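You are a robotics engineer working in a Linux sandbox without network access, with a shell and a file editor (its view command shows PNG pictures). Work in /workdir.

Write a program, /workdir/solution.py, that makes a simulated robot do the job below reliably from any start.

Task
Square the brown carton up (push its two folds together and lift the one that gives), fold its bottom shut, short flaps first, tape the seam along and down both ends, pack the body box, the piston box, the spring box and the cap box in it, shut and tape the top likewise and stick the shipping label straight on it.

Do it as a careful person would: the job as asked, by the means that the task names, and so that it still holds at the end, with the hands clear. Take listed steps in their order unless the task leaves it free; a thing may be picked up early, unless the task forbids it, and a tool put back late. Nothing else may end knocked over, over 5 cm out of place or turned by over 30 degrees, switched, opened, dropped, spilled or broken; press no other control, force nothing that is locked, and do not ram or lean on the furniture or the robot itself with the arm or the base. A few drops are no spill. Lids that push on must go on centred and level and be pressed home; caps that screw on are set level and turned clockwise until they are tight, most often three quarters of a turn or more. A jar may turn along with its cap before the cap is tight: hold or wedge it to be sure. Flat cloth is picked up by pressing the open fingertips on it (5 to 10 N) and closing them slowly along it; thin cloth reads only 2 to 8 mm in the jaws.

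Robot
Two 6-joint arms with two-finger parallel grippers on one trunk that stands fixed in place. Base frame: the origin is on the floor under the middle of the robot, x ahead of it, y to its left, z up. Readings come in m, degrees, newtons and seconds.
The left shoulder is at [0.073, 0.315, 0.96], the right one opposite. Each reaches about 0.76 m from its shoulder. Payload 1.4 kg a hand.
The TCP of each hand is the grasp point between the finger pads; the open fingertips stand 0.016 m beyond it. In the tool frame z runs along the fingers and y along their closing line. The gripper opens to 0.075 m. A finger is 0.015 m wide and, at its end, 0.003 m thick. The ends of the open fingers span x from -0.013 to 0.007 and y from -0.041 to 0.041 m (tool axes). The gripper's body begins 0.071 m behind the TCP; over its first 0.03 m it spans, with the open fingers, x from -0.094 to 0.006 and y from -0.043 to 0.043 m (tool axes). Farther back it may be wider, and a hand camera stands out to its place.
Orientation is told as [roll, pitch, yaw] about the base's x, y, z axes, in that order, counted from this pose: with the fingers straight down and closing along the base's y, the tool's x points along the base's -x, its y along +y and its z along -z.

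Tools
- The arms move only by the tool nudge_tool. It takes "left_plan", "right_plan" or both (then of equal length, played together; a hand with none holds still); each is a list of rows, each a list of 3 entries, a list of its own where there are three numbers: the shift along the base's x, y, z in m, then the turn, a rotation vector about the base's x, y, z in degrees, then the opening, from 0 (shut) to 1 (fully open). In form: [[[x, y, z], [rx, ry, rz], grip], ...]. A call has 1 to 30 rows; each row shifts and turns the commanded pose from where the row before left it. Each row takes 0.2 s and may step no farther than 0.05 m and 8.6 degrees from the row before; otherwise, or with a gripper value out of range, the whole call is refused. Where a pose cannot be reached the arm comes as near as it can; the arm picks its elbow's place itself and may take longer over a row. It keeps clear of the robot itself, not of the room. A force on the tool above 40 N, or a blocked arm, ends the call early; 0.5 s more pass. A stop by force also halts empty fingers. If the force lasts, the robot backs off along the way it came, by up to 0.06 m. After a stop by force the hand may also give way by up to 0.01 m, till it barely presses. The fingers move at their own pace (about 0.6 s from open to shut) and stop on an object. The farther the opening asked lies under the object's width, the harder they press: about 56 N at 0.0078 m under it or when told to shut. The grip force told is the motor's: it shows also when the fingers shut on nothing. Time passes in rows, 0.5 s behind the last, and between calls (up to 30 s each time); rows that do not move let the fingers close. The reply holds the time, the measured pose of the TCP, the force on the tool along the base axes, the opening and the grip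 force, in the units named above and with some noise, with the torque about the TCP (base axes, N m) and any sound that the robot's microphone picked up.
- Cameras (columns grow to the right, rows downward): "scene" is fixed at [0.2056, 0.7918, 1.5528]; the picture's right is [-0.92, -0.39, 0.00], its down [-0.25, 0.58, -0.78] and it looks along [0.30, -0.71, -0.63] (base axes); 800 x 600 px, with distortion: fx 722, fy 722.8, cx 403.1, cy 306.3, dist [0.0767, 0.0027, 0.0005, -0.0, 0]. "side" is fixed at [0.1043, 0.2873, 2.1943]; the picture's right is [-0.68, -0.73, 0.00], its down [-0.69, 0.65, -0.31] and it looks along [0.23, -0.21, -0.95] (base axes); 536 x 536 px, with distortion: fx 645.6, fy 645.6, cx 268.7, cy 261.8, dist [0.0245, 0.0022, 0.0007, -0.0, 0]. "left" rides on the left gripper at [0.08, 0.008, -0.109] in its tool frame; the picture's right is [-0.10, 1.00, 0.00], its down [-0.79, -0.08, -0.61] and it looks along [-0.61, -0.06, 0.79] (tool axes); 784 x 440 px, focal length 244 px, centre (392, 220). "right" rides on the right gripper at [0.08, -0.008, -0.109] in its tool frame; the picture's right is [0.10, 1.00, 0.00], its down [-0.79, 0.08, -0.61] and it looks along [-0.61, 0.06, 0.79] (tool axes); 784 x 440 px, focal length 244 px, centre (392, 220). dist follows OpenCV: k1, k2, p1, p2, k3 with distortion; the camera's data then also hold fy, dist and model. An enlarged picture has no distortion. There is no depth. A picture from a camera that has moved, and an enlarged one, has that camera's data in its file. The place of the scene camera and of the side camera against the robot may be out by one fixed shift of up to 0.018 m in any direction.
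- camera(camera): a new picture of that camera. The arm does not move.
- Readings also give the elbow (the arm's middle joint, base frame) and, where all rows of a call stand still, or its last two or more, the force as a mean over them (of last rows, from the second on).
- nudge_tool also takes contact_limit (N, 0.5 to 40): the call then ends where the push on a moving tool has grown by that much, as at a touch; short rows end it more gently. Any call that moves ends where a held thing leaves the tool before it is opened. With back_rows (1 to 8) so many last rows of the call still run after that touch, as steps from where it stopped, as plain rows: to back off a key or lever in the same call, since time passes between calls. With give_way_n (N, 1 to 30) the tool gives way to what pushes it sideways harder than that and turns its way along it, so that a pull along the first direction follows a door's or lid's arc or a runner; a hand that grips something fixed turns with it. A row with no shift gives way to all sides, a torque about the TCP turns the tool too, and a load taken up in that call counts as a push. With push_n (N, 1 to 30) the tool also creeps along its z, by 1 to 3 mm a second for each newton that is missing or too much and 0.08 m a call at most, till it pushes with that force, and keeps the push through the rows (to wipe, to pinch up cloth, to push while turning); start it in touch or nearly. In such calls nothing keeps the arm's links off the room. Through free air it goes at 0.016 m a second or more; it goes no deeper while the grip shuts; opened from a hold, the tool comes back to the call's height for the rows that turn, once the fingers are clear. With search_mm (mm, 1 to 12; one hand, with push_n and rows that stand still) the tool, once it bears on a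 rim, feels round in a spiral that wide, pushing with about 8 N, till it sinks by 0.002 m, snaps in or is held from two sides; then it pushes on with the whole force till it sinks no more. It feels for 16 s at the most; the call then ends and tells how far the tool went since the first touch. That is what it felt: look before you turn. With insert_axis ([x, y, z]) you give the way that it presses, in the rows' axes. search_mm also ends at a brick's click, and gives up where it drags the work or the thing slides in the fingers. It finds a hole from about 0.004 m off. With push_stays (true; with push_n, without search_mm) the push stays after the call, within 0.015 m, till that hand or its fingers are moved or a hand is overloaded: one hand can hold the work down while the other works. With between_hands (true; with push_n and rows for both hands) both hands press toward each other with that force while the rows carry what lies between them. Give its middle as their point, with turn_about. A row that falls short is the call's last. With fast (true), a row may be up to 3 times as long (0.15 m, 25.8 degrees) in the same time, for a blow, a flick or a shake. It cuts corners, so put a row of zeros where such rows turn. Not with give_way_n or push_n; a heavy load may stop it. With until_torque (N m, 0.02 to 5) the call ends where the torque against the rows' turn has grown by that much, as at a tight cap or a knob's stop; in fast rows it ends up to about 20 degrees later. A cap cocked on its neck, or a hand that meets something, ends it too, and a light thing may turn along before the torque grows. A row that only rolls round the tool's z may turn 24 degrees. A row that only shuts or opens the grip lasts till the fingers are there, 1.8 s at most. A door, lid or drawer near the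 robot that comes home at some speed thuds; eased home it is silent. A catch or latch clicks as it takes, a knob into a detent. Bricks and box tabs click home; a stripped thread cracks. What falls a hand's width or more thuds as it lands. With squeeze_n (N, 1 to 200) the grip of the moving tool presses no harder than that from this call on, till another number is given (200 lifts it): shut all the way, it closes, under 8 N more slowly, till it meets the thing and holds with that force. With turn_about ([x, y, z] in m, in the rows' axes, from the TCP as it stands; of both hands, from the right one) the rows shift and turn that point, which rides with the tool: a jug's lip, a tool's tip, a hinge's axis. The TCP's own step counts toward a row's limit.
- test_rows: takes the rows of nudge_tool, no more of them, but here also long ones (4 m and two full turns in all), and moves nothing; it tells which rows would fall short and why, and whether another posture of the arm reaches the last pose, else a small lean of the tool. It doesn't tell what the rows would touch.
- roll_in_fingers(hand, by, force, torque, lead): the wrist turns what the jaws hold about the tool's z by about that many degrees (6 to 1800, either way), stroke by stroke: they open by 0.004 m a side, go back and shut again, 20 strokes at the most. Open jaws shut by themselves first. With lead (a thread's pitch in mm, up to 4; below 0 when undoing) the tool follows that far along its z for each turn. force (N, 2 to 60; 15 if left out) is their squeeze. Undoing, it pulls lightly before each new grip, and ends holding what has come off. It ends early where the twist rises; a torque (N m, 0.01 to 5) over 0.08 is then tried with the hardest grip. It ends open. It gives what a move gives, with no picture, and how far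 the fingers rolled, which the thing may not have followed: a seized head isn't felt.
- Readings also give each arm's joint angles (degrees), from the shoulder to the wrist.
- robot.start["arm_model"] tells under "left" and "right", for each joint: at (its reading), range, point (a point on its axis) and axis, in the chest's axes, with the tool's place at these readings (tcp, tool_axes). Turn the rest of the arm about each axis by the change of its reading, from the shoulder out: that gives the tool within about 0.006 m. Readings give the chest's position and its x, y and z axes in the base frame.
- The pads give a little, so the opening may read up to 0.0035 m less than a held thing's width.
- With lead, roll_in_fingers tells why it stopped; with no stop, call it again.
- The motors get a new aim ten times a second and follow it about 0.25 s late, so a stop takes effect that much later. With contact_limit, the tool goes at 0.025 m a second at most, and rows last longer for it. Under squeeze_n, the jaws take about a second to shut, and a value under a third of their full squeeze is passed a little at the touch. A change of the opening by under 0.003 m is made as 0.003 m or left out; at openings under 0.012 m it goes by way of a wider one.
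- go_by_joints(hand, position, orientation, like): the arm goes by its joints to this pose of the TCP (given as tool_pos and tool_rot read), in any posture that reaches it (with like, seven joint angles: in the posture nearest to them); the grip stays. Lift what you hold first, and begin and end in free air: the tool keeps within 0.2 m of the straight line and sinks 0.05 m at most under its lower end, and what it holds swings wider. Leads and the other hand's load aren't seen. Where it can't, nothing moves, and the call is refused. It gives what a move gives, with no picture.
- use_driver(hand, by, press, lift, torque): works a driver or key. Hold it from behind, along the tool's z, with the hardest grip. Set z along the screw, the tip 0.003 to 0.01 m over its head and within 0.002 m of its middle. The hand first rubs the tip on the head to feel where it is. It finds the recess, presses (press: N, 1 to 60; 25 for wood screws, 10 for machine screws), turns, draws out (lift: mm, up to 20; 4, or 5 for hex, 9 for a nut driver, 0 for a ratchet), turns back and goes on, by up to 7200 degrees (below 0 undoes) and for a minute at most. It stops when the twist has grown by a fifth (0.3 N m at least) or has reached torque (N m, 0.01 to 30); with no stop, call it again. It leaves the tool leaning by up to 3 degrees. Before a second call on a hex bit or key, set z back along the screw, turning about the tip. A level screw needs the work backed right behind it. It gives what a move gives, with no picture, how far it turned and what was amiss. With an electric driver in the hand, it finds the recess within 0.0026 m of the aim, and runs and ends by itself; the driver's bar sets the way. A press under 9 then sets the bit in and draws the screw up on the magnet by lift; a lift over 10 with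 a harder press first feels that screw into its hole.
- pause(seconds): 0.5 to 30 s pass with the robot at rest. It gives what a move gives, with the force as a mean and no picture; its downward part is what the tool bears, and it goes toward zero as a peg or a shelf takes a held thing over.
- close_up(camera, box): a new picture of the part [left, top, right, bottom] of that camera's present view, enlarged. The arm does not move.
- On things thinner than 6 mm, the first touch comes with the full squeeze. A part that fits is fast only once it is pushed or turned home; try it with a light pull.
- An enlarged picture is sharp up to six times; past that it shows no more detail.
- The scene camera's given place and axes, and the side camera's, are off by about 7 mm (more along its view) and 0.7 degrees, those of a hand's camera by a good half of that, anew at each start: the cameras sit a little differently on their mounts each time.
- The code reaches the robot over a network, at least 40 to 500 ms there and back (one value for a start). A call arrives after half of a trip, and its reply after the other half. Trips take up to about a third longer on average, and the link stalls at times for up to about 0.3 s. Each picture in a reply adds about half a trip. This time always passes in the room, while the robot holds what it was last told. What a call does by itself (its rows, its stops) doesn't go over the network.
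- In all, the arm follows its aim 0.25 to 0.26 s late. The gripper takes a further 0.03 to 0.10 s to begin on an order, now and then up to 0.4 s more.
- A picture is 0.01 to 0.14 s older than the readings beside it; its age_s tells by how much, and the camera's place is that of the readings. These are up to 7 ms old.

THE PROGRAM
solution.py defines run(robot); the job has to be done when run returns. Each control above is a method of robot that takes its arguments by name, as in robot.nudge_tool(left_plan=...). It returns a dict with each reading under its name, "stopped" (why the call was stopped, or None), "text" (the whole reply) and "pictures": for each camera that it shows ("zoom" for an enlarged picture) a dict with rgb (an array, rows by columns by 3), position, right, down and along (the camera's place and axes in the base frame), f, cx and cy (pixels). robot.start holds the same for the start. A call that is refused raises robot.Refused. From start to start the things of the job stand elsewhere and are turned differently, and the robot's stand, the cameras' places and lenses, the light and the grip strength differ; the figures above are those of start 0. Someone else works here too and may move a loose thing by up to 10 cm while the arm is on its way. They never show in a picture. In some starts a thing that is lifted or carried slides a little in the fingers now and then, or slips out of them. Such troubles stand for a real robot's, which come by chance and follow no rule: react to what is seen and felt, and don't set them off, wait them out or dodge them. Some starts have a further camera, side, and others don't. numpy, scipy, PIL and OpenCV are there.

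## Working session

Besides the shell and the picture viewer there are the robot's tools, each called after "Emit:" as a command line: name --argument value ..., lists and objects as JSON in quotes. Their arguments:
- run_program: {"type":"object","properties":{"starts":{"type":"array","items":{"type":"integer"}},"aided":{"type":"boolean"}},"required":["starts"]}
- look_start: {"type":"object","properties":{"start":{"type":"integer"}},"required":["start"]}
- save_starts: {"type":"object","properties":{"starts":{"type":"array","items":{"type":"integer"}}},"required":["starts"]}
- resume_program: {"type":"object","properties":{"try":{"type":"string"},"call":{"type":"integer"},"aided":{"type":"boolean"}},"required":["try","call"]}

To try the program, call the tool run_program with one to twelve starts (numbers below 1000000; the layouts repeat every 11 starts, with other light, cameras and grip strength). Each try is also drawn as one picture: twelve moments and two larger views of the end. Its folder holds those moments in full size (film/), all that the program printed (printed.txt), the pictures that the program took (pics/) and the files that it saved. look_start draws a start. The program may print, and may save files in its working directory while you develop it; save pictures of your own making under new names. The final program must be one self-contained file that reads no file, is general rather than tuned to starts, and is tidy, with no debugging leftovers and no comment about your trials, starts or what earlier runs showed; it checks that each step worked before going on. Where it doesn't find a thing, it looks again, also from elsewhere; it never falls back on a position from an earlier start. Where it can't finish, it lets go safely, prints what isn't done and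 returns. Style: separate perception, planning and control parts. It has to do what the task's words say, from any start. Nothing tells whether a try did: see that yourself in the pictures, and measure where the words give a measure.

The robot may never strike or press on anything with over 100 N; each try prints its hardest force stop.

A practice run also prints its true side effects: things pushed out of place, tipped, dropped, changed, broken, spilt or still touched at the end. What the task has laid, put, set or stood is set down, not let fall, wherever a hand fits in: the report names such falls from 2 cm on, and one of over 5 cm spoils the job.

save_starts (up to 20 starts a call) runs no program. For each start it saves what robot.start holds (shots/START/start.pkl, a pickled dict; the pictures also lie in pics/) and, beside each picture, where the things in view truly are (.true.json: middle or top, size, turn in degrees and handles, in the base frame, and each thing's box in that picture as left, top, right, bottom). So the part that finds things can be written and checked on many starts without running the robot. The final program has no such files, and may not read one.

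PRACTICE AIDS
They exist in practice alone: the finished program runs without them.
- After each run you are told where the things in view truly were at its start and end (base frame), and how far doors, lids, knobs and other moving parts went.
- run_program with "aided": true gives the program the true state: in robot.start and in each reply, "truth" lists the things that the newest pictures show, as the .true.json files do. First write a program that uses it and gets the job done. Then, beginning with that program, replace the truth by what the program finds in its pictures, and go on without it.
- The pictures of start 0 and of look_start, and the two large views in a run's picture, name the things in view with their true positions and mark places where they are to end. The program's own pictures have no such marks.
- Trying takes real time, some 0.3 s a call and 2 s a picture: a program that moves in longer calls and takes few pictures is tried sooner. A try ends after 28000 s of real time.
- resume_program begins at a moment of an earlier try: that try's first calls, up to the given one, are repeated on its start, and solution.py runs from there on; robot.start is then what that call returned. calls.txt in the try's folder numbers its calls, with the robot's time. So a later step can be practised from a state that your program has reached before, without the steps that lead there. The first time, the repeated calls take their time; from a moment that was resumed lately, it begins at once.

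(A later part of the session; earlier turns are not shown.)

```bash
cd /workdir && cat src/plan.py
```

```text
# ---------------------------------------------------------------------------
# Planning: where the hands go for each step
# ---------------------------------------------------------------------------

BALL, BALL_RADIUS = vec(-0.003, 0, 0.011), 0.005
NATURAL = [(-15, 80), (-55, 55), (-110, 110)]


def natural(hand, point, lean, swing, roll):
    """Tool axes at a place: leaning out along the arm, swung to its left, and rolled."""
    return rot(Z, heading(point - arm_base(hand))) @ rot(Y, -lean) @ rot(X, swing) @ TOOL_DOWN @ rot(Z, roll)


REST = {hand: Pose((0.3, 0.36 * side, 1.03), aim(-15 * side, 30)) for hand, side in SIDE.items()}


def touching(point, axes, tip=FINGERTIP):
    """The tool's pose with these axes that brings a point of the tool to a place."""
    return Pose(point - axes @ tip, axes)


def outline(boxes, spacing=0.03):
    """Small spheres along the long edges of flat blocks, to test them for room."""
    points = []
    for box in boxes:
        a, b = (np.linspace(-half, half, int(2 * half / spacing) + 2) for half in box.half[:2])
        points += [box.frame * vec(x, y, 0) for x in a for y in b if x in a[[0, -1]] or y in b[[0, -1]]]
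    return np.column_stack([points, np.full(len(points), CARD / 2)])


def placed(pose, spheres):
    return np.column_stack([pose * spheres[:, :3], spheres[:, 3]])


BLANK_MIDDLE = vec(WIDTH / 2, 0, 0.004)
BLANK_RIM = outline([Box(Pose(BLANK_MIDDLE), ((LENGTH + WIDTH) / 2, DEPTH / 2 + FLAP, 0))], 0.025)
OUTER_TIP = FINGERTIP - (0, FULL_OPENING / 2, 0)


def flat_pose(x, y, yaw):
    """The pose of a flat blank with its middle here."""
    return Pose((x, y, TABLE_Z + CARD / 2), rot(Z, yaw)) * Pose(-BLANK_MIDDLE * (1, 1, 0))


class Squaring:
    """The left hand pins the bottom layer by the ledge of its flap; the right pushes the far fold in and lifts it."""

    BOUNDS = [(-0.02, 0.025), (20, 32), (-12, 12), (-0.032, 0.032), (-10, 40), (-10, 45), (0, 42), (-30, 25)]
    LEDGE = -DEPTH / 2 - FLAP

    def __init__(self, carton, ledge, lean, twist, along, first_lean, last_lean, roll, turn):
        self.carton, self.ledge, self.along = carton, ledge, along
        self.pin_axes = rot(X, lean) @ aim(0, twist)
        self.lift = first_lean, last_lean, roll, turn

    def pin(self, inward, height):
        """The left hand, so far inside the ledge's edge and so high over the table."""
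        return self.carton * touching(vec(self.ledge, self.LEDGE + inward, height - CARD / 2), self.pin_axes)

    def fold(self, opening, shift=(0, 0, 0)):
        """The right hand at the fold when the carton stands this far open."""
        first_lean, last_lean, roll, turn = self.lift
        share, angle = min(opening, 90) / 90, math.radians(opening)
        axes = rot(Y, 14 + roll * min(opening, 110) / 90) @ rot(X, first_lean + share * (last_lean - first_lean)) @ aim(90 + share * turn)
        corner = vec(LENGTH / 2 + WIDTH * math.cos(angle), self.along, CARD / 2 + WIDTH * math.sin(angle))
        below = 0.009 + 0.012 * min(1, opening / 40)
        beside = 0.002 + 0.004 * math.sin(angle) + below * max(0.0, -math.cos(angle)) / math.sin(max(angle, 1))
        return self.carton * touching(corner + (beside, 0, -below) + np.array(shift), axes, OUTER_TIP)

    def ease(self, clutter, room):
        shapes = {'right': OPEN_HAND}
        marks = [ease(room, self.pin(0.004, 0.004), self.fold(opening), shapes) for opening in (45, 90, 146)]
        return blend(marks + [ease(room, self.pin(-0.02, 0.004), self.fold(2, (0.014, 0, 0)), shapes, clutter)])

    @classmethod
    def plan(cls, world):
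        clutter, room = Room(world.clutter()), Room([TABLE] + world.clutter())
        values, mark = best(lambda *values: cls(world.carton, *values).ease(clutter, room), cls.BOUNDS, enough=0.4)
        log('   plan square', values, mark)  #DEV
        return cls(world.carton, *values)


def gun_spheres():
    handle = [(*(HANDLE + (x, 0, 0)), 0.018) for x in (-0.05, -0.025, 0, 0.025, 0.05)]
    roll = [(*(ROLL + 0.028 * level(angle)), GUN_HEIGHT) for angle in range(0, 360, 45)]
    nose = [(*(ROLLER + share * (ROLL - ROLLER) + (0, 0, z)), 0.015) for share in (0, 0.2, 0.4) for z in (-0.014, 0.014)]
    return np.array(handle + roll + nose)


GUN_SPHERES = gun_spheres()
GUN_GRIP = 0.7


def gun_grasp(facing, lean, along):
    """The tool in the gun's axes, across the handle. `facing` is 1 with the camera toward the nose, -1 toward the butt."""
    fingers = rot(Y, -lean) @ -Z
    return Pose((along, HANDLE[1], 0.002), axes_zx(fingers, facing * X))


def lying_gun(x, y, yaw, height=0.0):
    return Pose((x, y, TABLE_Z + GUN_HEIGHT + height), rot(Z, yaw))


GUN_GRASPS = {-1: [(10, 45), (-0.085, -0.062)], 1: [(-3, 6), (-0.072, -0.056)]}


def gun_ease(world, gun, grasp):
    """How well the right hand can take or leave the gun here, from above."""
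    clutter = Room(world.clutter(gun=False) + (world.carton_boxes() if world.opening > 10 else []))
    shapes = {'right': hand_spheres(GUN_GRIP * FULL_OPENING)}
    hand = gun * grasp
    marks = [ease(clutter, right=hand, shapes=shapes, fingers=clutter), ease(clutter, right=hand.shifted(0.06 * Z), shapes=shapes)]
    if gun is not world.gun_home:
        marks += [(clutter.gap(placed(gun, GUN_SPHERES)) - 0.004) / 0.015, (gun.p[0] - world.edge - 0.045) / 0.03]
    return blend(marks)


def plan_gun_stand(world):
    """Where the gun waits with its nose toward the robot, out of the way, and how the hand holds it for taping."""
    home = world.gun_home.p

    def score(x, y, yaw, *grasp):
        gun = lying_gun(x, y, yaw)
        intrusion = max((gun * (HANDLE - (0.06, 0, 0)))[1] + 0.011, (gun * ROLL)[1] + 0.04) - home[1]
        return blend([gun_ease(world, gun, gun_grasp(1, *grasp)), 1.0]) - 10 * intrusion - 3 * (x - world.edge)

    values, mark = best(score, [(world.edge + 0.05, world.edge + 0.15), (home[1] - 0.05, home[1] + 0.03), (155, 190)] + GUN_GRASPS[1])
    log('   plan stand', values, mark, gun_ease(world, lying_gun(*values[:3]), gun_grasp(1, *values[3:])), values[:2] - (world.edge, home[1]))  #DEV
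    return lying_gun(*values[:3]), gun_grasp(1, *values[3:])


def plan_gun_turn(world, taping_grasp):
    """A place on the bench where the hand can hold the gun either way round, and the grasp that reaches its home."""
    height = 0.012 if world.opening < 10 else 0.0

    def score(x, y, yaw, *values):
        gun, grasp = lying_gun(x, y, yaw, height), gun_grasp(-1, *values)
        marks = [gun_ease(world, gun, grasp), gun_ease(world, gun, taping_grasp), gun_ease(world, world.gun_home, grasp)]
        if height:
            inside = (LENGTH + WIDTH) / 2 - 0.03, DEPTH / 2 + FLAP - 0.03
            marks += list((inside - np.abs(world.carton.inv() * (gun * ROLL) - BLANK_MIDDLE)[:2]) / 0.03)
        return blend(marks)

    place = [(world.edge + 0.05, world.edge + 0.3), (world.gun_home.p[1] - 0.03, world.tray.p[1] - 0.15)]
    values, mark = max((best(score, place + [yaws] + GUN_GRASPS[-1], 20, 1) for yaws in ((60, 150), (-110, -15))), key=lambda option: option[1])
    log('   plan turn', values, mark)  #DEV
    return lying_gun(*values[:3], height), gun_grasp(-1, *values[3:])


OVERBENT = outline([box for name, box in carton_boxes(Pose(), 148, {}).items() if 'left' in name])


def plan_blank(world):
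    """Where the flat blank has to lie for both hands to get at it, and to have room for opening it."""
    clutter, room = Room(world.clutter()), Room([TABLE] + world.clutter())
    now = world.carton * BLANK_MIDDLE

    def score(x, y, yaw, *hands):
        carton = flat_pose(x, y, yaw)
        squaring = Squaring(carton, *hands)
        marks = [(clutter.gap(placed(carton, BLANK_RIM)) - 0.004) / 0.012, clutter.gap(placed(carton, OVERBENT)) / 0.012,
                 (squaring.pin(-0.03, 0).p[0] - world.edge - 0.015) / 0.02]
        moved = math.hypot(x - now[0], y - now[1]) + 0.003 * abs(wrap(yaw - heading(world.carton.R[:, 0])))
        return blend(marks + [squaring.ease(clutter, room), 1.2]) - moved

    middle = (world.tray.p + world.gun_home.p) / 2
    bounds = [(world.edge + 0.14, world.edge + 0.3), (middle[1] - 0.06, middle[1] + 0.04), (-110, -55)] + Squaring.BOUNDS
    values, mark = best(score, bounds, enough=0.6)
    log('   plan blank', values, mark)  #DEV
    return flat_pose(*values[:3])


class Dragging:
    """Both hands press on the flat blank with their fingertips and slide it over the table."""

    BOUNDS = [(-180, 180), (-0.1, 0.1), (-0.06, 0.06)] + 2 * NATURAL
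    TOP = 0.010

    def __init__(self, start, goal, bearing, x, y, *turns):
        self.start, self.goal = (pose * Pose(BLANK_MIDDLE) for pose in (start, goal))
        self.spot = level(bearing) * (0.15, 0.10, 0)
        self.bulge, self.turns = vec(x, y, 0), {'left': turns[:3], 'right': turns[3:]}

    def middle(self, share):
        return self.start.toward(self.goal, share).shifted(math.sin(math.pi * share) * self.bulge)

    def hand(self, hand, share, off=0.0):
        point = self.middle(share) * (SIDE[hand] * self.spot)
        point[2] = TABLE_Z + self.TOP + BALL_RADIUS + off
        return touching(point, natural(hand, point, *self.turns[hand]), BALL)

    @classmethod
    def plan(cls, world, goal):
        clutter, room = Room(world.clutter()), Room([TABLE] + world.clutter())
        shares = np.linspace(0, 1, 3 + int(world.carton.gap(goal)[1] / 20))
        rim = BLANK_RIM - (*BLANK_MIDDLE, 0)

        def score(*values):
            plan = cls(world.carton, goal, *values)
            hands = [[plan.hand(hand, share) for hand in SIDE] for share in shares]
            marks = [ease(room, *pair, fingers=clutter) for pair in hands] + [(pose.p[0] - world.edge - 0.01) / 0.02 for pair in hands for pose in pair]
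            marks += [clutter.gap(placed(plan.middle(share), rim)) / 0.01 for share in np.linspace(0, 1, 2 * len(shares))[1:-1]]
            lean = sum(math.hypot(*turns[:2]) for turns in plan.turns.values())
            return blend(marks + [1.0]) + 4 * np.linalg.norm(plan.spot) - 3 * np.abs(plan.bulge).sum() - 0.004 * lean

        values, mark = best(score, cls.BOUNDS, enough=0.6)
        log('   plan drag', values.round(2), mark)  #DEV
        return cls(world.carton, goal, *values)


BODY_MIDDLE = vec(0, 0, (CARD + WIDTH) / 2)


def standing_pose(x, y, seam, end):
    """The pose of the square carton with this end (bottom -1, top 1) up, its left wall toward the heading `seam`."""
    axes = axes_zx(cross(-level(seam), end * Z), -level(seam))
    return Pose((x, y, TABLE_Z + DEPTH / 2 + (CARD if end > 0 else FLAP)), axes) * Pose(-BODY_MIDDLE)


def rim_of(carton):
    """Axes in the middle of the standing carton's upper rim, x along the seam toward the left wall, z up; and which end is up."""
    end = 1 if carton.R[2, 1] > 0 else -1
    return Pose(carton * (BODY_MIDDLE + end * DEPTH / 2 * Y), axes_zx(end * carton.R[:, 1], -carton.R[:, 0])), end


def flap_face(rim, outward, fold, radius, along):
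    """A point on the outside of the upper flap that lies this way from the rim's middle, and the way into the flap there."""
    short = abs(outward[0]) > 0.5
    hinge = outward * (LENGTH if short else WIDTH) / 2 - SHORT_INSET * short * Z + along * (Y if short else X)
    angle = math.radians(fold)
    normal = math.cos(angle) * outward + math.sin(angle) * Z
    return rim * (hinge + radius * (math.cos(angle) * Z - math.sin(angle) * outward) + CARD * normal), -rim.R @ normal


def upper_flap(carton, outward):
    """The name of the upper flap that lies this way from the rim's middle."""
    rim, end = rim_of(carton)
    way = carton.R.T @ rim.R @ outward
    return ('right' if way[0] > 0.5 else 'left' if way[0] < -0.5 else 'back' if way[2] > 0 else 'front'), end


def rooms_with(world, states):
    """The room with the carton in it, for each of these changes to the upper flaps."""
    base = Room([TABLE] + world.clutter())
    return [base.plus(carton_boxes(world.carton, 90, {**world.flaps, **{upper_flap(world.carton, way): fold for way, fold in state}}).values())
            for state in states]


def body_box(world):
    """The block round the square carton with its flaps, in axes at the middle of its body."""
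    low, high = (DEPTH / 2 + (CARD if world.flaps.get(('front', end), 0) > 70 else FLAP) for end in (-1, 1))
    return Box(Pose((0, (high - low) / 2, 0)), (LENGTH / 2 + CARD, (high + low) / 2, WIDTH / 2 + CARD))


class Carrying:
    """The carton is pinched between the hands by its end walls. The left hand's two open fingers turn it over;
    the right hand's shut fingertips are the pivot."""

    BOUNDS = [(-180, 180), (-42, 42), (-0.1, 0.1), (-0.14, 0.12), (0.0, 0.13), (-40, 40)] + 2 * NATURAL
    CLEAR = 0.03

    def __init__(self, start, goal, roll, grip_roll, grip_lean, x, y, z, yaw, *turns):
        self.ends = [pose * BODY_MIDDLE for pose in (start, goal)]
        self.yaw = heading(start.R[:, 0])
        self.turn = wrap(heading(goal.R[:, 0]) - self.yaw)
        self.roll = math.degrees(math.atan2(start.R[2, 1], start.R[2, 2])), roll
        self.grip = rot(X, grip_roll) @ axes_zx(X, Z) @ rot(Y, grip_lean)
        self.bulge, self.swerve, self.turns = vec(x, y, z), yaw, np.array(turns)

    def body(self, share, lift=CLEAR):
        arch, rolled = math.sin(math.pi * share), share * share * (3 - 2 * share)
        place = self.ends[0] + share * (self.ends[1] - self.ends[0]) + arch * self.bulge + lift * Z
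        return Pose(place, rot(Z, self.yaw + share * self.turn + arch * self.swerve) @ rot(X, self.roll[0] + rolled * self.roll[1]))

    def hands(self, share, lift=CLEAR, off=0.0):
        """Both hands, so far off the walls, and the way from the left one to the right."""
        body, reach = self.body(share, lift), LENGTH / 2 + CARD + BALL_RADIUS + off
        pivot = body * (reach * X)
        axes = natural('right', pivot, *((1 - share) * self.turns[:3] + share * self.turns[3:]))
        return body * touching(-reach * X, self.grip, BALL), touching(pivot, axes, BALL), body.R[:, 0]

    @classmethod
    def plan(cls, world, goal, rolls):
        clutter, room, box = Room(world.clutter()), Room([TABLE] + world.clutter()), body_box(world)
        corners = np.column_stack([np.vstack([box.corners(), (box.corners() + box.corners()[::-1] * (1, -1, -1)) / 2]), np.zeros(16)])
        shapes = {'left': OPEN_HAND}

        def mark(plan):
            marks = [ease(room.plus([box.moved(plan.body(share, 0))]), *plan.hands(share, 0, off)[:2], shapes, clutter)
                     for share, off in ((0, 0.006), (1, 0.006))]
            for share in (0.17, 0.33, 0.5, 0.67, 0.83):
                body = plan.body(share)
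                marks += [ease(room.plus([box.moved(body)]), *plan.hands(share)[:2], shapes), (room.gap(placed(body, corners)) - 0.008) / 0.015]
            return blend(marks + [1.2]) - np.abs(plan.bulge).sum() - 0.002 * (abs(plan.swerve) + np.abs(plan.turns[:3] - plan.turns[3:]).sum())

        options = [(roll, *best(lambda *values: mark(cls(world.carton, goal, roll, *values)), cls.BOUNDS, enough=0.0)) for roll in rolls]
        roll, values, top = max(options, key=lambda option: option[2])
        log('   plan carry', roll, values.round(2), top)  #DEV
        return cls(world.carton, goal, roll, *values), top


def work_place(world):
    """Where the carton stands to be folded and taped: its middle and the heading of its seam."""
    return min(max(0.475, world.edge + 0.15), world.edge + 0.245), min(max(-0.05, world.gun.p[1] + 0.2), world.tray.p[1] - 0.24), 142


class ShortFolding:
    """Each hand pushes one short flap in with its shut fingertips; the pushes cancel."""

    BOUNDS = [(-0.03, 0.03)] + 2 * ([(-0.015, 0.015)] + 2 * NATURAL)
    WAYS = {'left': X, 'right': -X}
    RADIUS, LAST = 0.058, 145.0

    def __init__(self, world, *values):
        self.rim = rim_of(world.carton)[0]
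        self.values = {'left': values[1:8], 'right': values[8:15]}
        self.along = values[0]

    def hand(self, hand, fold, off=0.0):
        """The hand so far off the flap at this fold, and the way into the flap."""
        along, *turns = self.values[hand]
        point, inward = flap_face(self.rim, self.WAYS[hand], fold, self.RADIUS, self.along + along)
        share = min(max(fold, 0.0) / self.LAST, 1.0)
        axes = natural(hand, point, *((1 - share) * np.array(turns[:3]) + share * np.array(turns[3:])))
        return touching(point - (BALL_RADIUS + off) * inward, axes, BALL), inward

    @classmethod
    def plan(cls, world, last):
        folds = (0, 50, 100, last)
        rooms = rooms_with(world, [[(way, fold) for way in cls.WAYS.values()] for fold in folds])

        def score(*values):
            plan = cls(world, *values)
            twist = sum(np.abs(np.subtract(own[1:4], own[4:])).sum() + abs(own[3]) / 2 for own in plan.values.values())
            return blend([ease(room, *(plan.hand(hand, fold)[0] for hand in SIDE)) for fold, room in zip(folds, rooms)] + [1.2]) - 0.002 * twist

        values, mark = best(score, cls.BOUNDS, enough=0.3)
        log('   plan short', values.round(2), mark)  #DEV
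        return cls(world, *values), mark


SEAM_OPENING = 0.045
SEAM_HAND = hand_spheres(SEAM_OPENING)


class LongFolding:
    """Each hand pushes one long flap in. The left hand is open across the seam, and ends with a finger on each flap."""

    BOUNDS = [(0.0, 0.075), (15, 65), (-60, 60), (-0.05, 0.02)] + 2 * NATURAL
    WAYS = {'left': -Y, 'right': Y}

    def __init__(self, world, *values):
        self.rim = rim_of(world.carton)[0]
        self.place, self.lean, _, self.along, *self.turns = values

    def holding(self, tilt=0.0):
        """The left hand's axes, with the finger on its own flap lower than the other by this tilt, and that finger's tip."""
        axes = self.rim.R @ rot(X, tilt) @ aim(180, self.lean)
        return axes, BALL + (0, SEAM_OPENING / 2, 0)

    def hand(self, hand, fold, off=0.0, tilt=28.0):
        if hand == 'left':
            point, inward = flap_face(self.rim, -Y, fold, (WIDTH - SEAM_OPENING) / 2, self.place)
            axes, tip = self.holding(tilt)
            return touching(point - (BALL_RADIUS + off) * inward, axes, tip), inward
        point, inward = flap_face(self.rim, Y, fold, 0.052, self.along)
        share = max(fold, 0.0) / 90
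        axes = natural(hand, point, *((1 - share) * np.array(self.turns[:3]) + share * np.array(self.turns[3:])))
        return touching(point - (BALL_RADIUS + off) * inward, axes, BALL), inward

    @classmethod
    def plan(cls, world):
        folds = (0, 45, 90, 90)
        rooms = rooms_with(world, [[(X, 90), (-X, 90), (Y, fold), (-Y, fold)] for fold in folds])

        def score(*values):
            plan = cls(world, *values)
            marks = [ease(room, plan.hand('left', fold, 0, tilt)[0], plan.hand('right', fold)[0], {'left': SEAM_HAND})
                     for fold, tilt, room in zip(folds, (28, 28, 28, 0), rooms)]
            return blend(marks + [1.2]) - 0.002 * np.abs(np.subtract(values[4:7], values[7:])).sum() - 5 * abs(plan.place - plan.along)

        values, mark = best(score, cls.BOUNDS, enough=0.3)
        log('   plan long', values.round(2), mark)  #DEV
        return cls(world, *values), mark


ROLLER_RADIUS, TAPE_DROP = 0.011, 0.042


def taping_gun(rim, place, height, tilt):
    """The gun with its roller over the seam's line. At no tilt its nose points down; with more, the handle leads."""
    axes = rim.R @ np.column_stack([-Z, -X, Y]) @ rot(Z, tilt)
    return touching(rim * vec(place, 0, height), axes, ROLLER)


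class Taping:
    """The roller goes up the far end, along the seam and down the near end, while the left hand holds the carton."""

    END = LENGTH / 2 + CARD + ROLLER_RADIUS
    TOP = CARD + ROLLER_RADIUS
    BOUNDS = [(0, 14), (0, 40), (54, 70), (-0.07, 0.09)] + NATURAL

    def __init__(self, world, grasp, first_tilt, middle_tilt, last_tilt, place, *turns):
        self.rim, self.grasp = rim_of(world.carton)[0], grasp
        self.tilts = first_tilt, middle_tilt, last_tilt
        point = self.rim * vec(place, -WIDTH / 2 + 0.012, CARD + BALL_RADIUS)
        self.steady = touching(point, natural('left', point, *turns), BALL)

    def tilt(self, place):
        return np.interp(place, (-self.END, -0.04, self.END - 0.02), self.tilts)

    def hand(self, place, height, tilt=None):
        return taping_gun(self.rim, place, height, self.tilt(place) if tilt is None else tilt) * self.grasp

    @classmethod
    def plan(cls, world, grasp, seam_hold):
        room = rooms_with(world, [[(way, 90) for way in (X, -X, Y, -Y)]])[0]
        clutter = Room(world.clutter(gun=False) + [TABLE])
        gun = hand_spheres(0.022, placed(grasp.inv(), GUN_SPHERES))

        def score(*values):
            plan = cls(world, grasp, *values)
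            early = [plan.hand(-cls.END - 0.015, -TAPE_DROP), plan.hand(-0.06, cls.TOP)]
            late = [plan.hand(place, cls.TOP) for place in (-0.06, 0.02, cls.END)] + [plan.hand(cls.END, -TAPE_DROP, tilt) for tilt in (None, 25)]
            marks = [ease(room, seam_hold, hand, {'left': SEAM_HAND, 'right': gun}, None) for hand in early]
            marks += [ease(room, right=early[0], shapes={'right': gun}, fingers=clutter)]
            return blend(marks + [ease(room, plan.steady, hand, {'right': gun}, None) for hand in late] + [1.2])

        values, mark = best(score, cls.BOUNDS, enough=0.3)
        log('   plan tape', values.round(2), mark)  #DEV
        return cls(world, grasp, *values), mark
```

```bash
cd /workdir && cat src/control.py src/steps.py
```

```text
# ---------------------------------------------------------------------------
# Control
# ---------------------------------------------------------------------------

JOINT_DRAG = np.array([0.22, 0.9, 0.45, 0.45, 0.58, 0.42])
NO_FORCE = np.zeros(3)


class Failed(Exception):
    """A step of the job did not work."""


class Arms:
    """Moves the two soft arms, aiming off so that they stand where wanted and push as wanted."""

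    def __init__(self, robot):
        self.robot = robot
        self.reading = robot.start
        self.offset = {hand: np.zeros(6) for hand in SIDE}
        self.order = {hand: self._told(hand) for hand in SIDE}
        self.goal = {hand: (self.pose(hand), NO_FORCE) for hand in SIDE}
        self.drag = {hand: np.zeros(6) for hand in SIDE}
        self.trim = {hand: np.zeros(6) for hand in SIDE}
        self.grip = {hand: min(1.0, self.width(hand) / FULL_OPENING) for hand in SIDE}
        self.point = {hand: FINGERTIP for hand in SIDE}
        self.load = {hand: None for hand in SIDE}
        self.held = {hand: None for hand in SIDE}
        self.astray = set()

    def _told(self, hand):
        return Pose(self.reading[hand + '_tool_pos'], from_rpy(self.reading[hand + '_tool_rot']))

    def joints(self, hand):
        return inverse(hand, self._told(hand))[0] + self.offset[hand]

    def pose(self, hand):
        return forward(hand, self.joints(hand))

    def tip(self, hand):
        return self.pose(hand) * self.point[hand]

    def width(self, hand):
        return self.reading[hand + '_width']

    def force(self, hand):
        return np.array(self.reading[hand + '_force'], float)

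    def shape(self, hand):
        return hand_spheres(self.width(hand), self.held[hand])

    def spheres(self, hand):
        return arm_spheres(hand, self.joints(hand), self.shape(hand))

    def _aimed(self, hand, q, step, force):
        """The order under which the arm, arriving by this step, stands at q and pushes with this force."""
        self.drag[hand] = np.clip(self.drag[hand] + step / 0.15, -1, 1)
        torque = jacobian(hand, q, self.point[hand])[:3].T @ force
        if self.load[hand] is not None:
            middle, weight = self.load[hand]
            torque = torque + jacobian(hand, q, middle)[2] * weight
        q = q - self.offset[hand] + np.degrees(torque / JOINT_STIFFNESS) + JOINT_DRAG * self.drag[hand] + self.trim[hand]
        return forward(hand, np.clip(q, JOINT_RANGE[:, 0] + 0.5, JOINT_RANGE[:, 1] - 0.5))

    def _play(self, ways, grips, hold, **options):
        """Run lists of (joint angles, force), one for each moving hand. Tells whether they ran to the end."""
        orders = {hand: [] for hand in ways}
        for hand, way in ways.items():
            last = inverse(hand, self.goal[hand][0])[0]
            for q, force in way:
                orders[hand].append(self._aimed(hand, q, q - last, force))
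                last = q
            self.goal[hand] = (forward(hand, last), way[-1][1])
            self.grip[hand] = grips.get(hand, self.grip[hand])
        plans = {hand: [] for hand in ways}
        for k in range(len(next(iter(orders.values())))):
            gaps = [self.order[hand].gap(orders[hand][k]) for hand in ways]
            n = max(1, *(math.ceil(max(distance / 0.049, angle / 8.4)) for distance, angle in gaps))
            for hand in ways:
                a, b = self.order[hand], orders[hand][k]
                row = [((b.p - a.p) / n).tolist(), (rotvec(b.R @ a.R.T) / n).tolist(), float(self.grip[hand])]
                plans[hand] += [row] * n
                self.order[hand] = b
        for hand in ways:
            plans[hand] += [[[0.0] * 3, [0.0] * 3, float(self.grip[hand])]] * hold
        for k in range(0, len(next(iter(plans.values()))), 30):
            self.reading = self.robot.nudge_tool(**{hand + '_plan': plans[hand][k:k + 30] for hand in ways}, **options)
            short = 'out of reach' in self.reading['text']
            if self.reading['stopped'] or short:
                for hand in ways:
                    self.order[hand], self.goal[hand] = self._told(hand), (self.pose(hand), NO_FORCE)
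                self.astray |= set(ways) if short else set()
                trace(self, ways)  #DEV
                return False
        trace(self, ways)  #DEV
        return True

    def move(self, left=None, right=None, grips=None, step=0.03, turn=6.0, hold=1, **options):
        """Go in straight lines through poses, or (pose, force) pairs; two hands keep in step."""
        grips = grips or {}
        keys = {hand: [key if isinstance(key, tuple) else (key, NO_FORCE) for key in (way if isinstance(way, list) else [way])]
                for hand, way in (('left', left), ('right', right)) if way is not None}
        count = max([len(way) for way in keys.values()] + [1])
        for hand in grips:
            keys.setdefault(hand, [self.goal[hand]])
        keys = {hand: [self.goal[hand]] + way + way[-1:] * (count - len(way)) for hand, way in keys.items()}
        ways = {hand: [] for hand in keys}
        for k in range(count):
            legs = {hand: way[k:k + 2] for hand, way in keys.items()}
            n = max(1, *(math.ceil(max(*(np.array(a.gap(b)) / (step, turn)), np.linalg.norm(g - f) / 2.5) - 1e-6)
                         for (a, f), (b, g) in legs.values()))
            for hand, ((a, f), (b, g)) in legs.items():
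                ways[hand] += [(inverse(hand, a.toward(b, s))[0], f + s * (g - f)) for s in np.arange(1, n + 1) / n]
        return self._play(ways, grips, hold, **options)

    def push(self, hold=1, **forces):
        """Push with these forces from where the hands stand."""
        return self.move(**{hand: (self.pose(hand), force) for hand, force in forces.items()}, hold=hold)

    def settle(self, *hands, within=0.0015):
        """Correct the aim of hands in free air till they stand where they were sent."""
        for _ in range(3):
            errors = {hand: inverse(hand, self.goal[hand][0])[0] - self.joints(hand) for hand in hands
                      if np.linalg.norm(self.goal[hand][0] * self.point[hand] - self.tip(hand)) > within}
            if not errors:
                return
            for hand, error in errors.items():
                onward = error * self.drag[hand] > 0.05
                self.trim[hand] = np.clip(self.trim[hand] + np.where(onward, error, 0), -1.5, 1.5)
                self.drag[hand] = np.where(np.abs(error) > 0.1, np.sign(error), self.drag[hand])
            self.move(**{hand: self.goal[hand] for hand in errors}, hold=0)

    def set_grip(self, hold=3, **grips):
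        return self.move(grips=grips, hold=hold)

    def travel(self, room, left=None, right=None, grips=None):
        """Go through free air to these poses, round the room's blocks and each other."""
        grips = grips or {}
        goals = {hand: pose for hand, pose in (('left', left), ('right', right)) if pose is not None}
        for hand in self.astray & set(goals):
            told = self._told(hand)
            self.reading = self.robot.go_by_joints(hand=hand, position=told.p.tolist(), orientation=to_rpy(told.R).tolist())
            self.order[hand] = told
            self.astray.discard(hand)
        for hand in goals:
            self.trim[hand] = np.zeros(6)
        shapes = {hand: hand_spheres(max(self.width(hand), FULL_OPENING * grips.get(hand, 0)), self.held[hand]) for hand in SIDE}
        options = []
        for turns in itertools.permutations(goals):
            spheres, ways, gap = {hand: self.spheres(hand) for hand in SIDE}, {}, 1.0
            for hand in turns:
                ways[hand], least = route(hand, self.pose(hand), goals[hand], room, shapes[hand], spheres[OTHER[hand]])
                spheres[hand], gap = arm_spheres(hand, ways[hand][-1], shapes[hand]), min(gap, least)
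            options.append((gap, ways))
            if gap > 0.012:
                break
        gap, ways = max(options, key=lambda option: option[0])
        if gap < 0.012: log('   !! route gap', round(gap, 3), list(ways))  #DEV
        if gap < -0.01:
            raise Failed('there is no free way for the arms')
        count = max(len(way) for way in ways.values())
        together = {hand: way + way[-1:] * (count - len(way)) for hand, way in ways.items()}
        legs = [{hand: way} for hand, way in ways.items()]
        if len(ways) == 2 and all(clearance(arm_spheres('left', a, shapes['left']), arm_spheres('right', b, shapes['right'])) > 0.05
                                  for a, b in zip(together['left'], together['right'])):
            legs = [together]
        for leg in legs:
            if not self._play({hand: [(q, NO_FORCE) for q in way] for hand, way in leg.items()}, grips, 1):
                raise Failed('an arm was stopped on its way')

    def picture(self, camera, box=None):
        reply = self.robot.camera(camera=camera) if box is None else self.robot.close_up(camera=camera, box=[int(v) for v in box])
        seen(self, reply)  #DEV
        return reply['pictures'][camera if box is None else 'zoom']


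# ---------------------------------------------------------------------------
# Control: the steps of the job
# ---------------------------------------------------------------------------

GUN_WEIGHT = 3.3
SPRING_BACK = 56.0


class Packer:
    def __init__(self, arms, world):
        self.arms, self.world = arms, world
        self.stand = self.taping_grasp = None

    def approach(self, grips, **goals):
        """Travel to free poses near the given ones; each goal is a pose and the way to stand off from it."""
        room = self.world.room()
        self.arms.travel(room, **{hand: standing_off(room, hand, *goal, hand_spheres(grips[hand] * FULL_OPENING)) for hand, goal in goals.items()},
                         grips=grips)

    def withdraw(self, **shifts):
        """Take the hands off the work, each about this way."""
        arms, room = self.arms, self.world.room()
        arms.move(**{hand: standing_off(room, hand, arms.goal[hand][0], shift, arms.shape(hand)) for hand, shift in shifts.items()}, step=0.02)

    # The tape gun

    def take_gun(self, grasp):
        arms, world = self.arms, self.world
        hand = world.gun * grasp
        arms.travel(world.room(), right=hand.shifted(0.075 * Z), grips={'right': GUN_GRIP})
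        arms.move(right=hand, step=0.02)
        arms.settle('right', within=0.003)
        arms.set_grip(right=0)
        if not 0.014 < arms.width('right') < 0.03:
            raise Failed('the tape gun is not in the hand')
        self.gun_in_hand = arms.pose('right').inv() * world.gun
        arms.held['right'] = placed(self.gun_in_hand, GUN_SPHERES)
        arms.load['right'] = self.gun_in_hand.p, GUN_WEIGHT
        world.gun = None
        arms.move(right=[arms.pose('right').shifted(0.02 * Z), hand.shifted(0.085 * Z)], step=0.015)

    def put_gun(self, pose):
        arms, world = self.arms, self.world
        hand = pose * self.gun_in_hand.inv()
        arms.travel(world.room(), right=hand.shifted(0.085 * Z))
        arms.move(right=hand.shifted(0.012 * Z), step=0.02)
        arms.settle('right', within=0.004)
        arms.load['right'] = self.gun_in_hand.p, 0.0
        arms.move(right=hand, step=0.005)
        arms.load['right'] = arms.held['right'] = None
        world.gun = pose
        arms.set_grip(right=GUN_GRIP)
        arms.move(right=hand.shifted(0.075 * Z))

    def turn_gun_round(self):
        """Leave the gun at its stand, where the hand can take it the way round that taping needs."""
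        world = self.world
        self.stand, self.taping_grasp = plan_gun_stand(world)
        place, grasp = plan_gun_turn(world, self.taping_grasp)
        self.arms.travel(world.room(), left=REST['left'], grips={'left': 0})
        self.take_gun(grasp)
        self.put_gun(place)
        world.see_gun(self.arms)
        self.take_gun(self.taping_grasp)
        self.put_gun(self.stand)
        world.see_gun(self.arms)

    # Squaring the carton up

    def drag_blank(self, goal):
        arms, world = self.arms, self.world
        plan = Dragging.plan(world, goal)
        arms.travel(world.room(), **{hand: plan.hand(hand, 0, 0.05) for hand in SIDE}, grips={'left': 0, 'right': 0})
        arms.move(**{hand: [plan.hand(hand, 0, 0.005), (plan.hand(hand, 0), -5 * Z)] for hand in SIDE}, step=0.015)
        shares = np.linspace(0, 1, 9)
        ways = {hand: [plan.hand(hand, share) for share in shares] for hand in SIDE}
        arms.move(**{hand: [(b, -5 * Z + 2.2 * (b.p - a.p) / (a.gap(b)[0] + 1e-4)) for a, b in zip(way, way[1:])]
                     for hand, way in ways.items()}, step=0.012)
        here = {hand: arms.pose(hand) for hand in SIDE}
        arms.move(**{hand: [(pose, -3 * Z), pose.shifted(0.05 * Z)] for hand, pose in here.items()})
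        world.carton = goal

    def place_blank(self):
        world = self.world
        world.see_carton(self.arms)
        goal = plan_blank(world)
        for _ in range(4):
            distance, angle = (world.carton * Pose(BLANK_MIDDLE)).gap(goal * Pose(BLANK_MIDDLE))
            log('   blank off', distance, angle)  #DEV
            if distance < 0.009 and angle < 4:
                return
            self.drag_blank(goal)
            world.see_carton(self.arms)

    def lift_fold(self, plan, openings):
        """Lead the right-hand fold along its arc: pushed toward the other fold at first, then round."""
        def force(opening):
            radial = rot(Y, -opening) @ X
            return plan.carton.R @ (min(3.0, 0.5 + opening / 14) * cross(radial, Y) - np.interp(opening, (0, 40, 100), (6, 2, 0)) * radial)

        self.arms.point['right'] = OUTER_TIP
        self.arms.move(right=[(plan.fold(opening), force(opening)) for opening in openings], step=0.01)
        self.arms.point['right'] = FINGERTIP

    def square_up(self):
        arms, world = self.arms, self.world
        plan = Squaring.plan(world)
        beside = vec(0.014, 0, 0)
        arms.travel(world.room(), plan.pin(-0.025, 0.06), plan.fold(2, beside + 0.07 * Z), grips={'left': 0, 'right': 1})
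        arms.move(plan.pin(-0.025, 0.012), plan.fold(2, beside + 0.014 * Z), step=0.015)
        arms.settle('left', 'right', within=0.003)
        arms.move((plan.pin(-0.025, -0.003), -2.5 * Z), (plan.fold(2, beside), -1.5 * Z), step=0.005)
        table = arms.tip('left')[2] - TABLE_Z
        log('   table', table, (arms.pose('right') * OUTER_TIP)[2] - TABLE_Z)  #DEV
        arms.move([plan.pin(-0.025, table + 0.02), plan.pin(-0.012, table + 0.02), plan.pin(-0.012, table + 0.0075)], step=0.006)
        arms.settle('left')
        arms.move(plan.pin(0.011, table + 0.0075), step=0.005)
        arms.push(left=plan.carton.R @ Y - 3 * Z)
        log('   ledge', arms.tip('left')[2] - TABLE_Z - table)  #DEV
        arms.push(left=plan.carton.R @ Y - 15 * Z)
        world.see_carton(arms)
        plan.carton = world.carton
        arms.move(right=(plan.fold(2), plan.carton.R @ vec(-6, 0, -1.5)), step=0.005)
        self.lift_fold(plan, np.linspace(2, 30, 6)[1:])
        world.see_carton(arms)
        if world.opening < 15:
            raise Failed('the carton did not open')
        start, last = 30, 90 + SPRING_BACK - 4
        for _ in range(3):
            self.lift_fold(plan, np.linspace(start, last, 10)[1:])
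            world.see_carton(arms)
            arms.move(right=[plan.fold(opening) for opening in np.linspace(last, 90, 5)[1:]] + [plan.fold(85, (0.025, 0, 0.01))], step=0.02)
            world.see_carton(arms)
            if world.opening > 87:
                break
            start, last = world.opening - 10, last + 90 - world.opening
        arms.push(left=-1 * Z)
        arms.move(arms.pose('left').shifted(0.03 * Z).backed(0.04), plan.fold(85, (0.04, 0, 0.05)))
        world.see_carton(arms)

    # Turning the carton over

    def carry(self, goal, rolls):
        arms, world = self.arms, self.world
        plan, _ = Carrying.plan(world, goal, rolls)

        def pinch(stages, squeeze=5.0, **pace):
            hands = [plan.hands(*stage) for stage in stages]
            arms.move([(left, squeeze * across) for left, _, across in hands], [(right, -squeeze * across) for _, right, across in hands], **pace)

        left, right, across = plan.hands(0, 0)
        self.approach({'left': 1, 'right': 0}, left=(left, 0.015 * Z - 0.025 * across), right=(right, 0.015 * Z + 0.025 * across))
        pinch([(0, 0, 0.008)], 0, step=0.015)
        arms.settle('left', 'right', within=0.003)
        pinch([(0, 0)], 1.5, step=0.004)
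        pinch([(0, 0)])
        pinch([(0, plan.CLEAR)], step=0.01)
        world.see_carton(arms)  #DEV
        pinch([(share, plan.CLEAR) for share in np.linspace(0, 1, 17)[1:]], step=0.02)
        world.see_carton(arms)  #DEV
        pinch([(1, -0.004)], step=0.008)
        pinch([(1, -0.002, 0), (1, 0, 0.012)], 0, step=0.008)
        world.carton = goal
        self.withdraw(left=0.01 * Z - 0.02 * goal.R[:, 0], right=0.01 * Z + 0.02 * goal.R[:, 0])
        world.see_carton(arms)

    # Folding

    def meet_flaps(self, plan, left_grip):
        starts = {hand: plan.hand(hand, 0, 0.008) for hand in SIDE}
        self.approach({'left': left_grip, 'right': 0}, **{hand: (pose, -0.02 * inward) for hand, (pose, inward) in starts.items()})
        self.arms.move(**{hand: pose for hand, (pose, _) in starts.items()}, step=0.012)
        self.arms.settle('left', 'right', within=0.003)

    def press_flaps(self, plan, folds, strength):
        ways = {hand: [(pose, inward * strength * min(1.0, fold / 90)) for fold in folds for pose, inward in [plan.hand(hand, fold)]] for hand in SIDE}
        self.arms.move(**ways, step=0.012)

    def fold_short_flaps(self):
        arms, world = self.arms, self.world
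        end = rim_of(world.carton)[1]
        last = 145 if end < 0 else 130
        plan, _ = ShortFolding.plan(world, last)
        self.meet_flaps(plan, 0)
        for a, b in ((0, 45), (45, 90), (90, last)):
            self.press_flaps(plan, np.linspace(a, b, 5)[1:], 2.5)
            world.see_carton(arms)  #DEV
        arms.move(*([plan.hand(hand, fold)[0] for fold in np.linspace(last, 65, 5)[1:]] for hand in SIDE), step=0.02)
        world.flaps.update({upper_flap(world.carton, way): last - SPRING_BACK for way in (X, -X)})
        self.withdraw(left=0.02 * Z, right=0.02 * Z)
        world.see_carton(arms)

    def fold_long_flaps(self):
        arms, world = self.arms, self.world
        plan, _ = LongFolding.plan(world)
        self.meet_flaps(plan, SEAM_OPENING / FULL_OPENING)
        arms.point['left'] = plan.holding()[1]
        for a, b in ((0, 45), (45, 90)):
            self.press_flaps(plan, np.linspace(a, b, 5)[1:], 4.0)
            world.see_carton(arms)  #DEV
        arms.point['left'] = FINGERTIP
        arms.move(left=[(plan.hand('left', 90, 0, 8)[0], -4.5 * Z), (plan.hand('left', 90, 0, 0)[0], -10 * Z)])
        world.flaps.update({upper_flap(world.carton, way): 90 for way in (Y, -Y)})
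        arms.move(right=plan.hand('right', 90, 0.005)[0])
        self.withdraw(right=0.035 * Z + 0.02 * plan.rim.R[:, 1])
        world.see_carton(arms)
```

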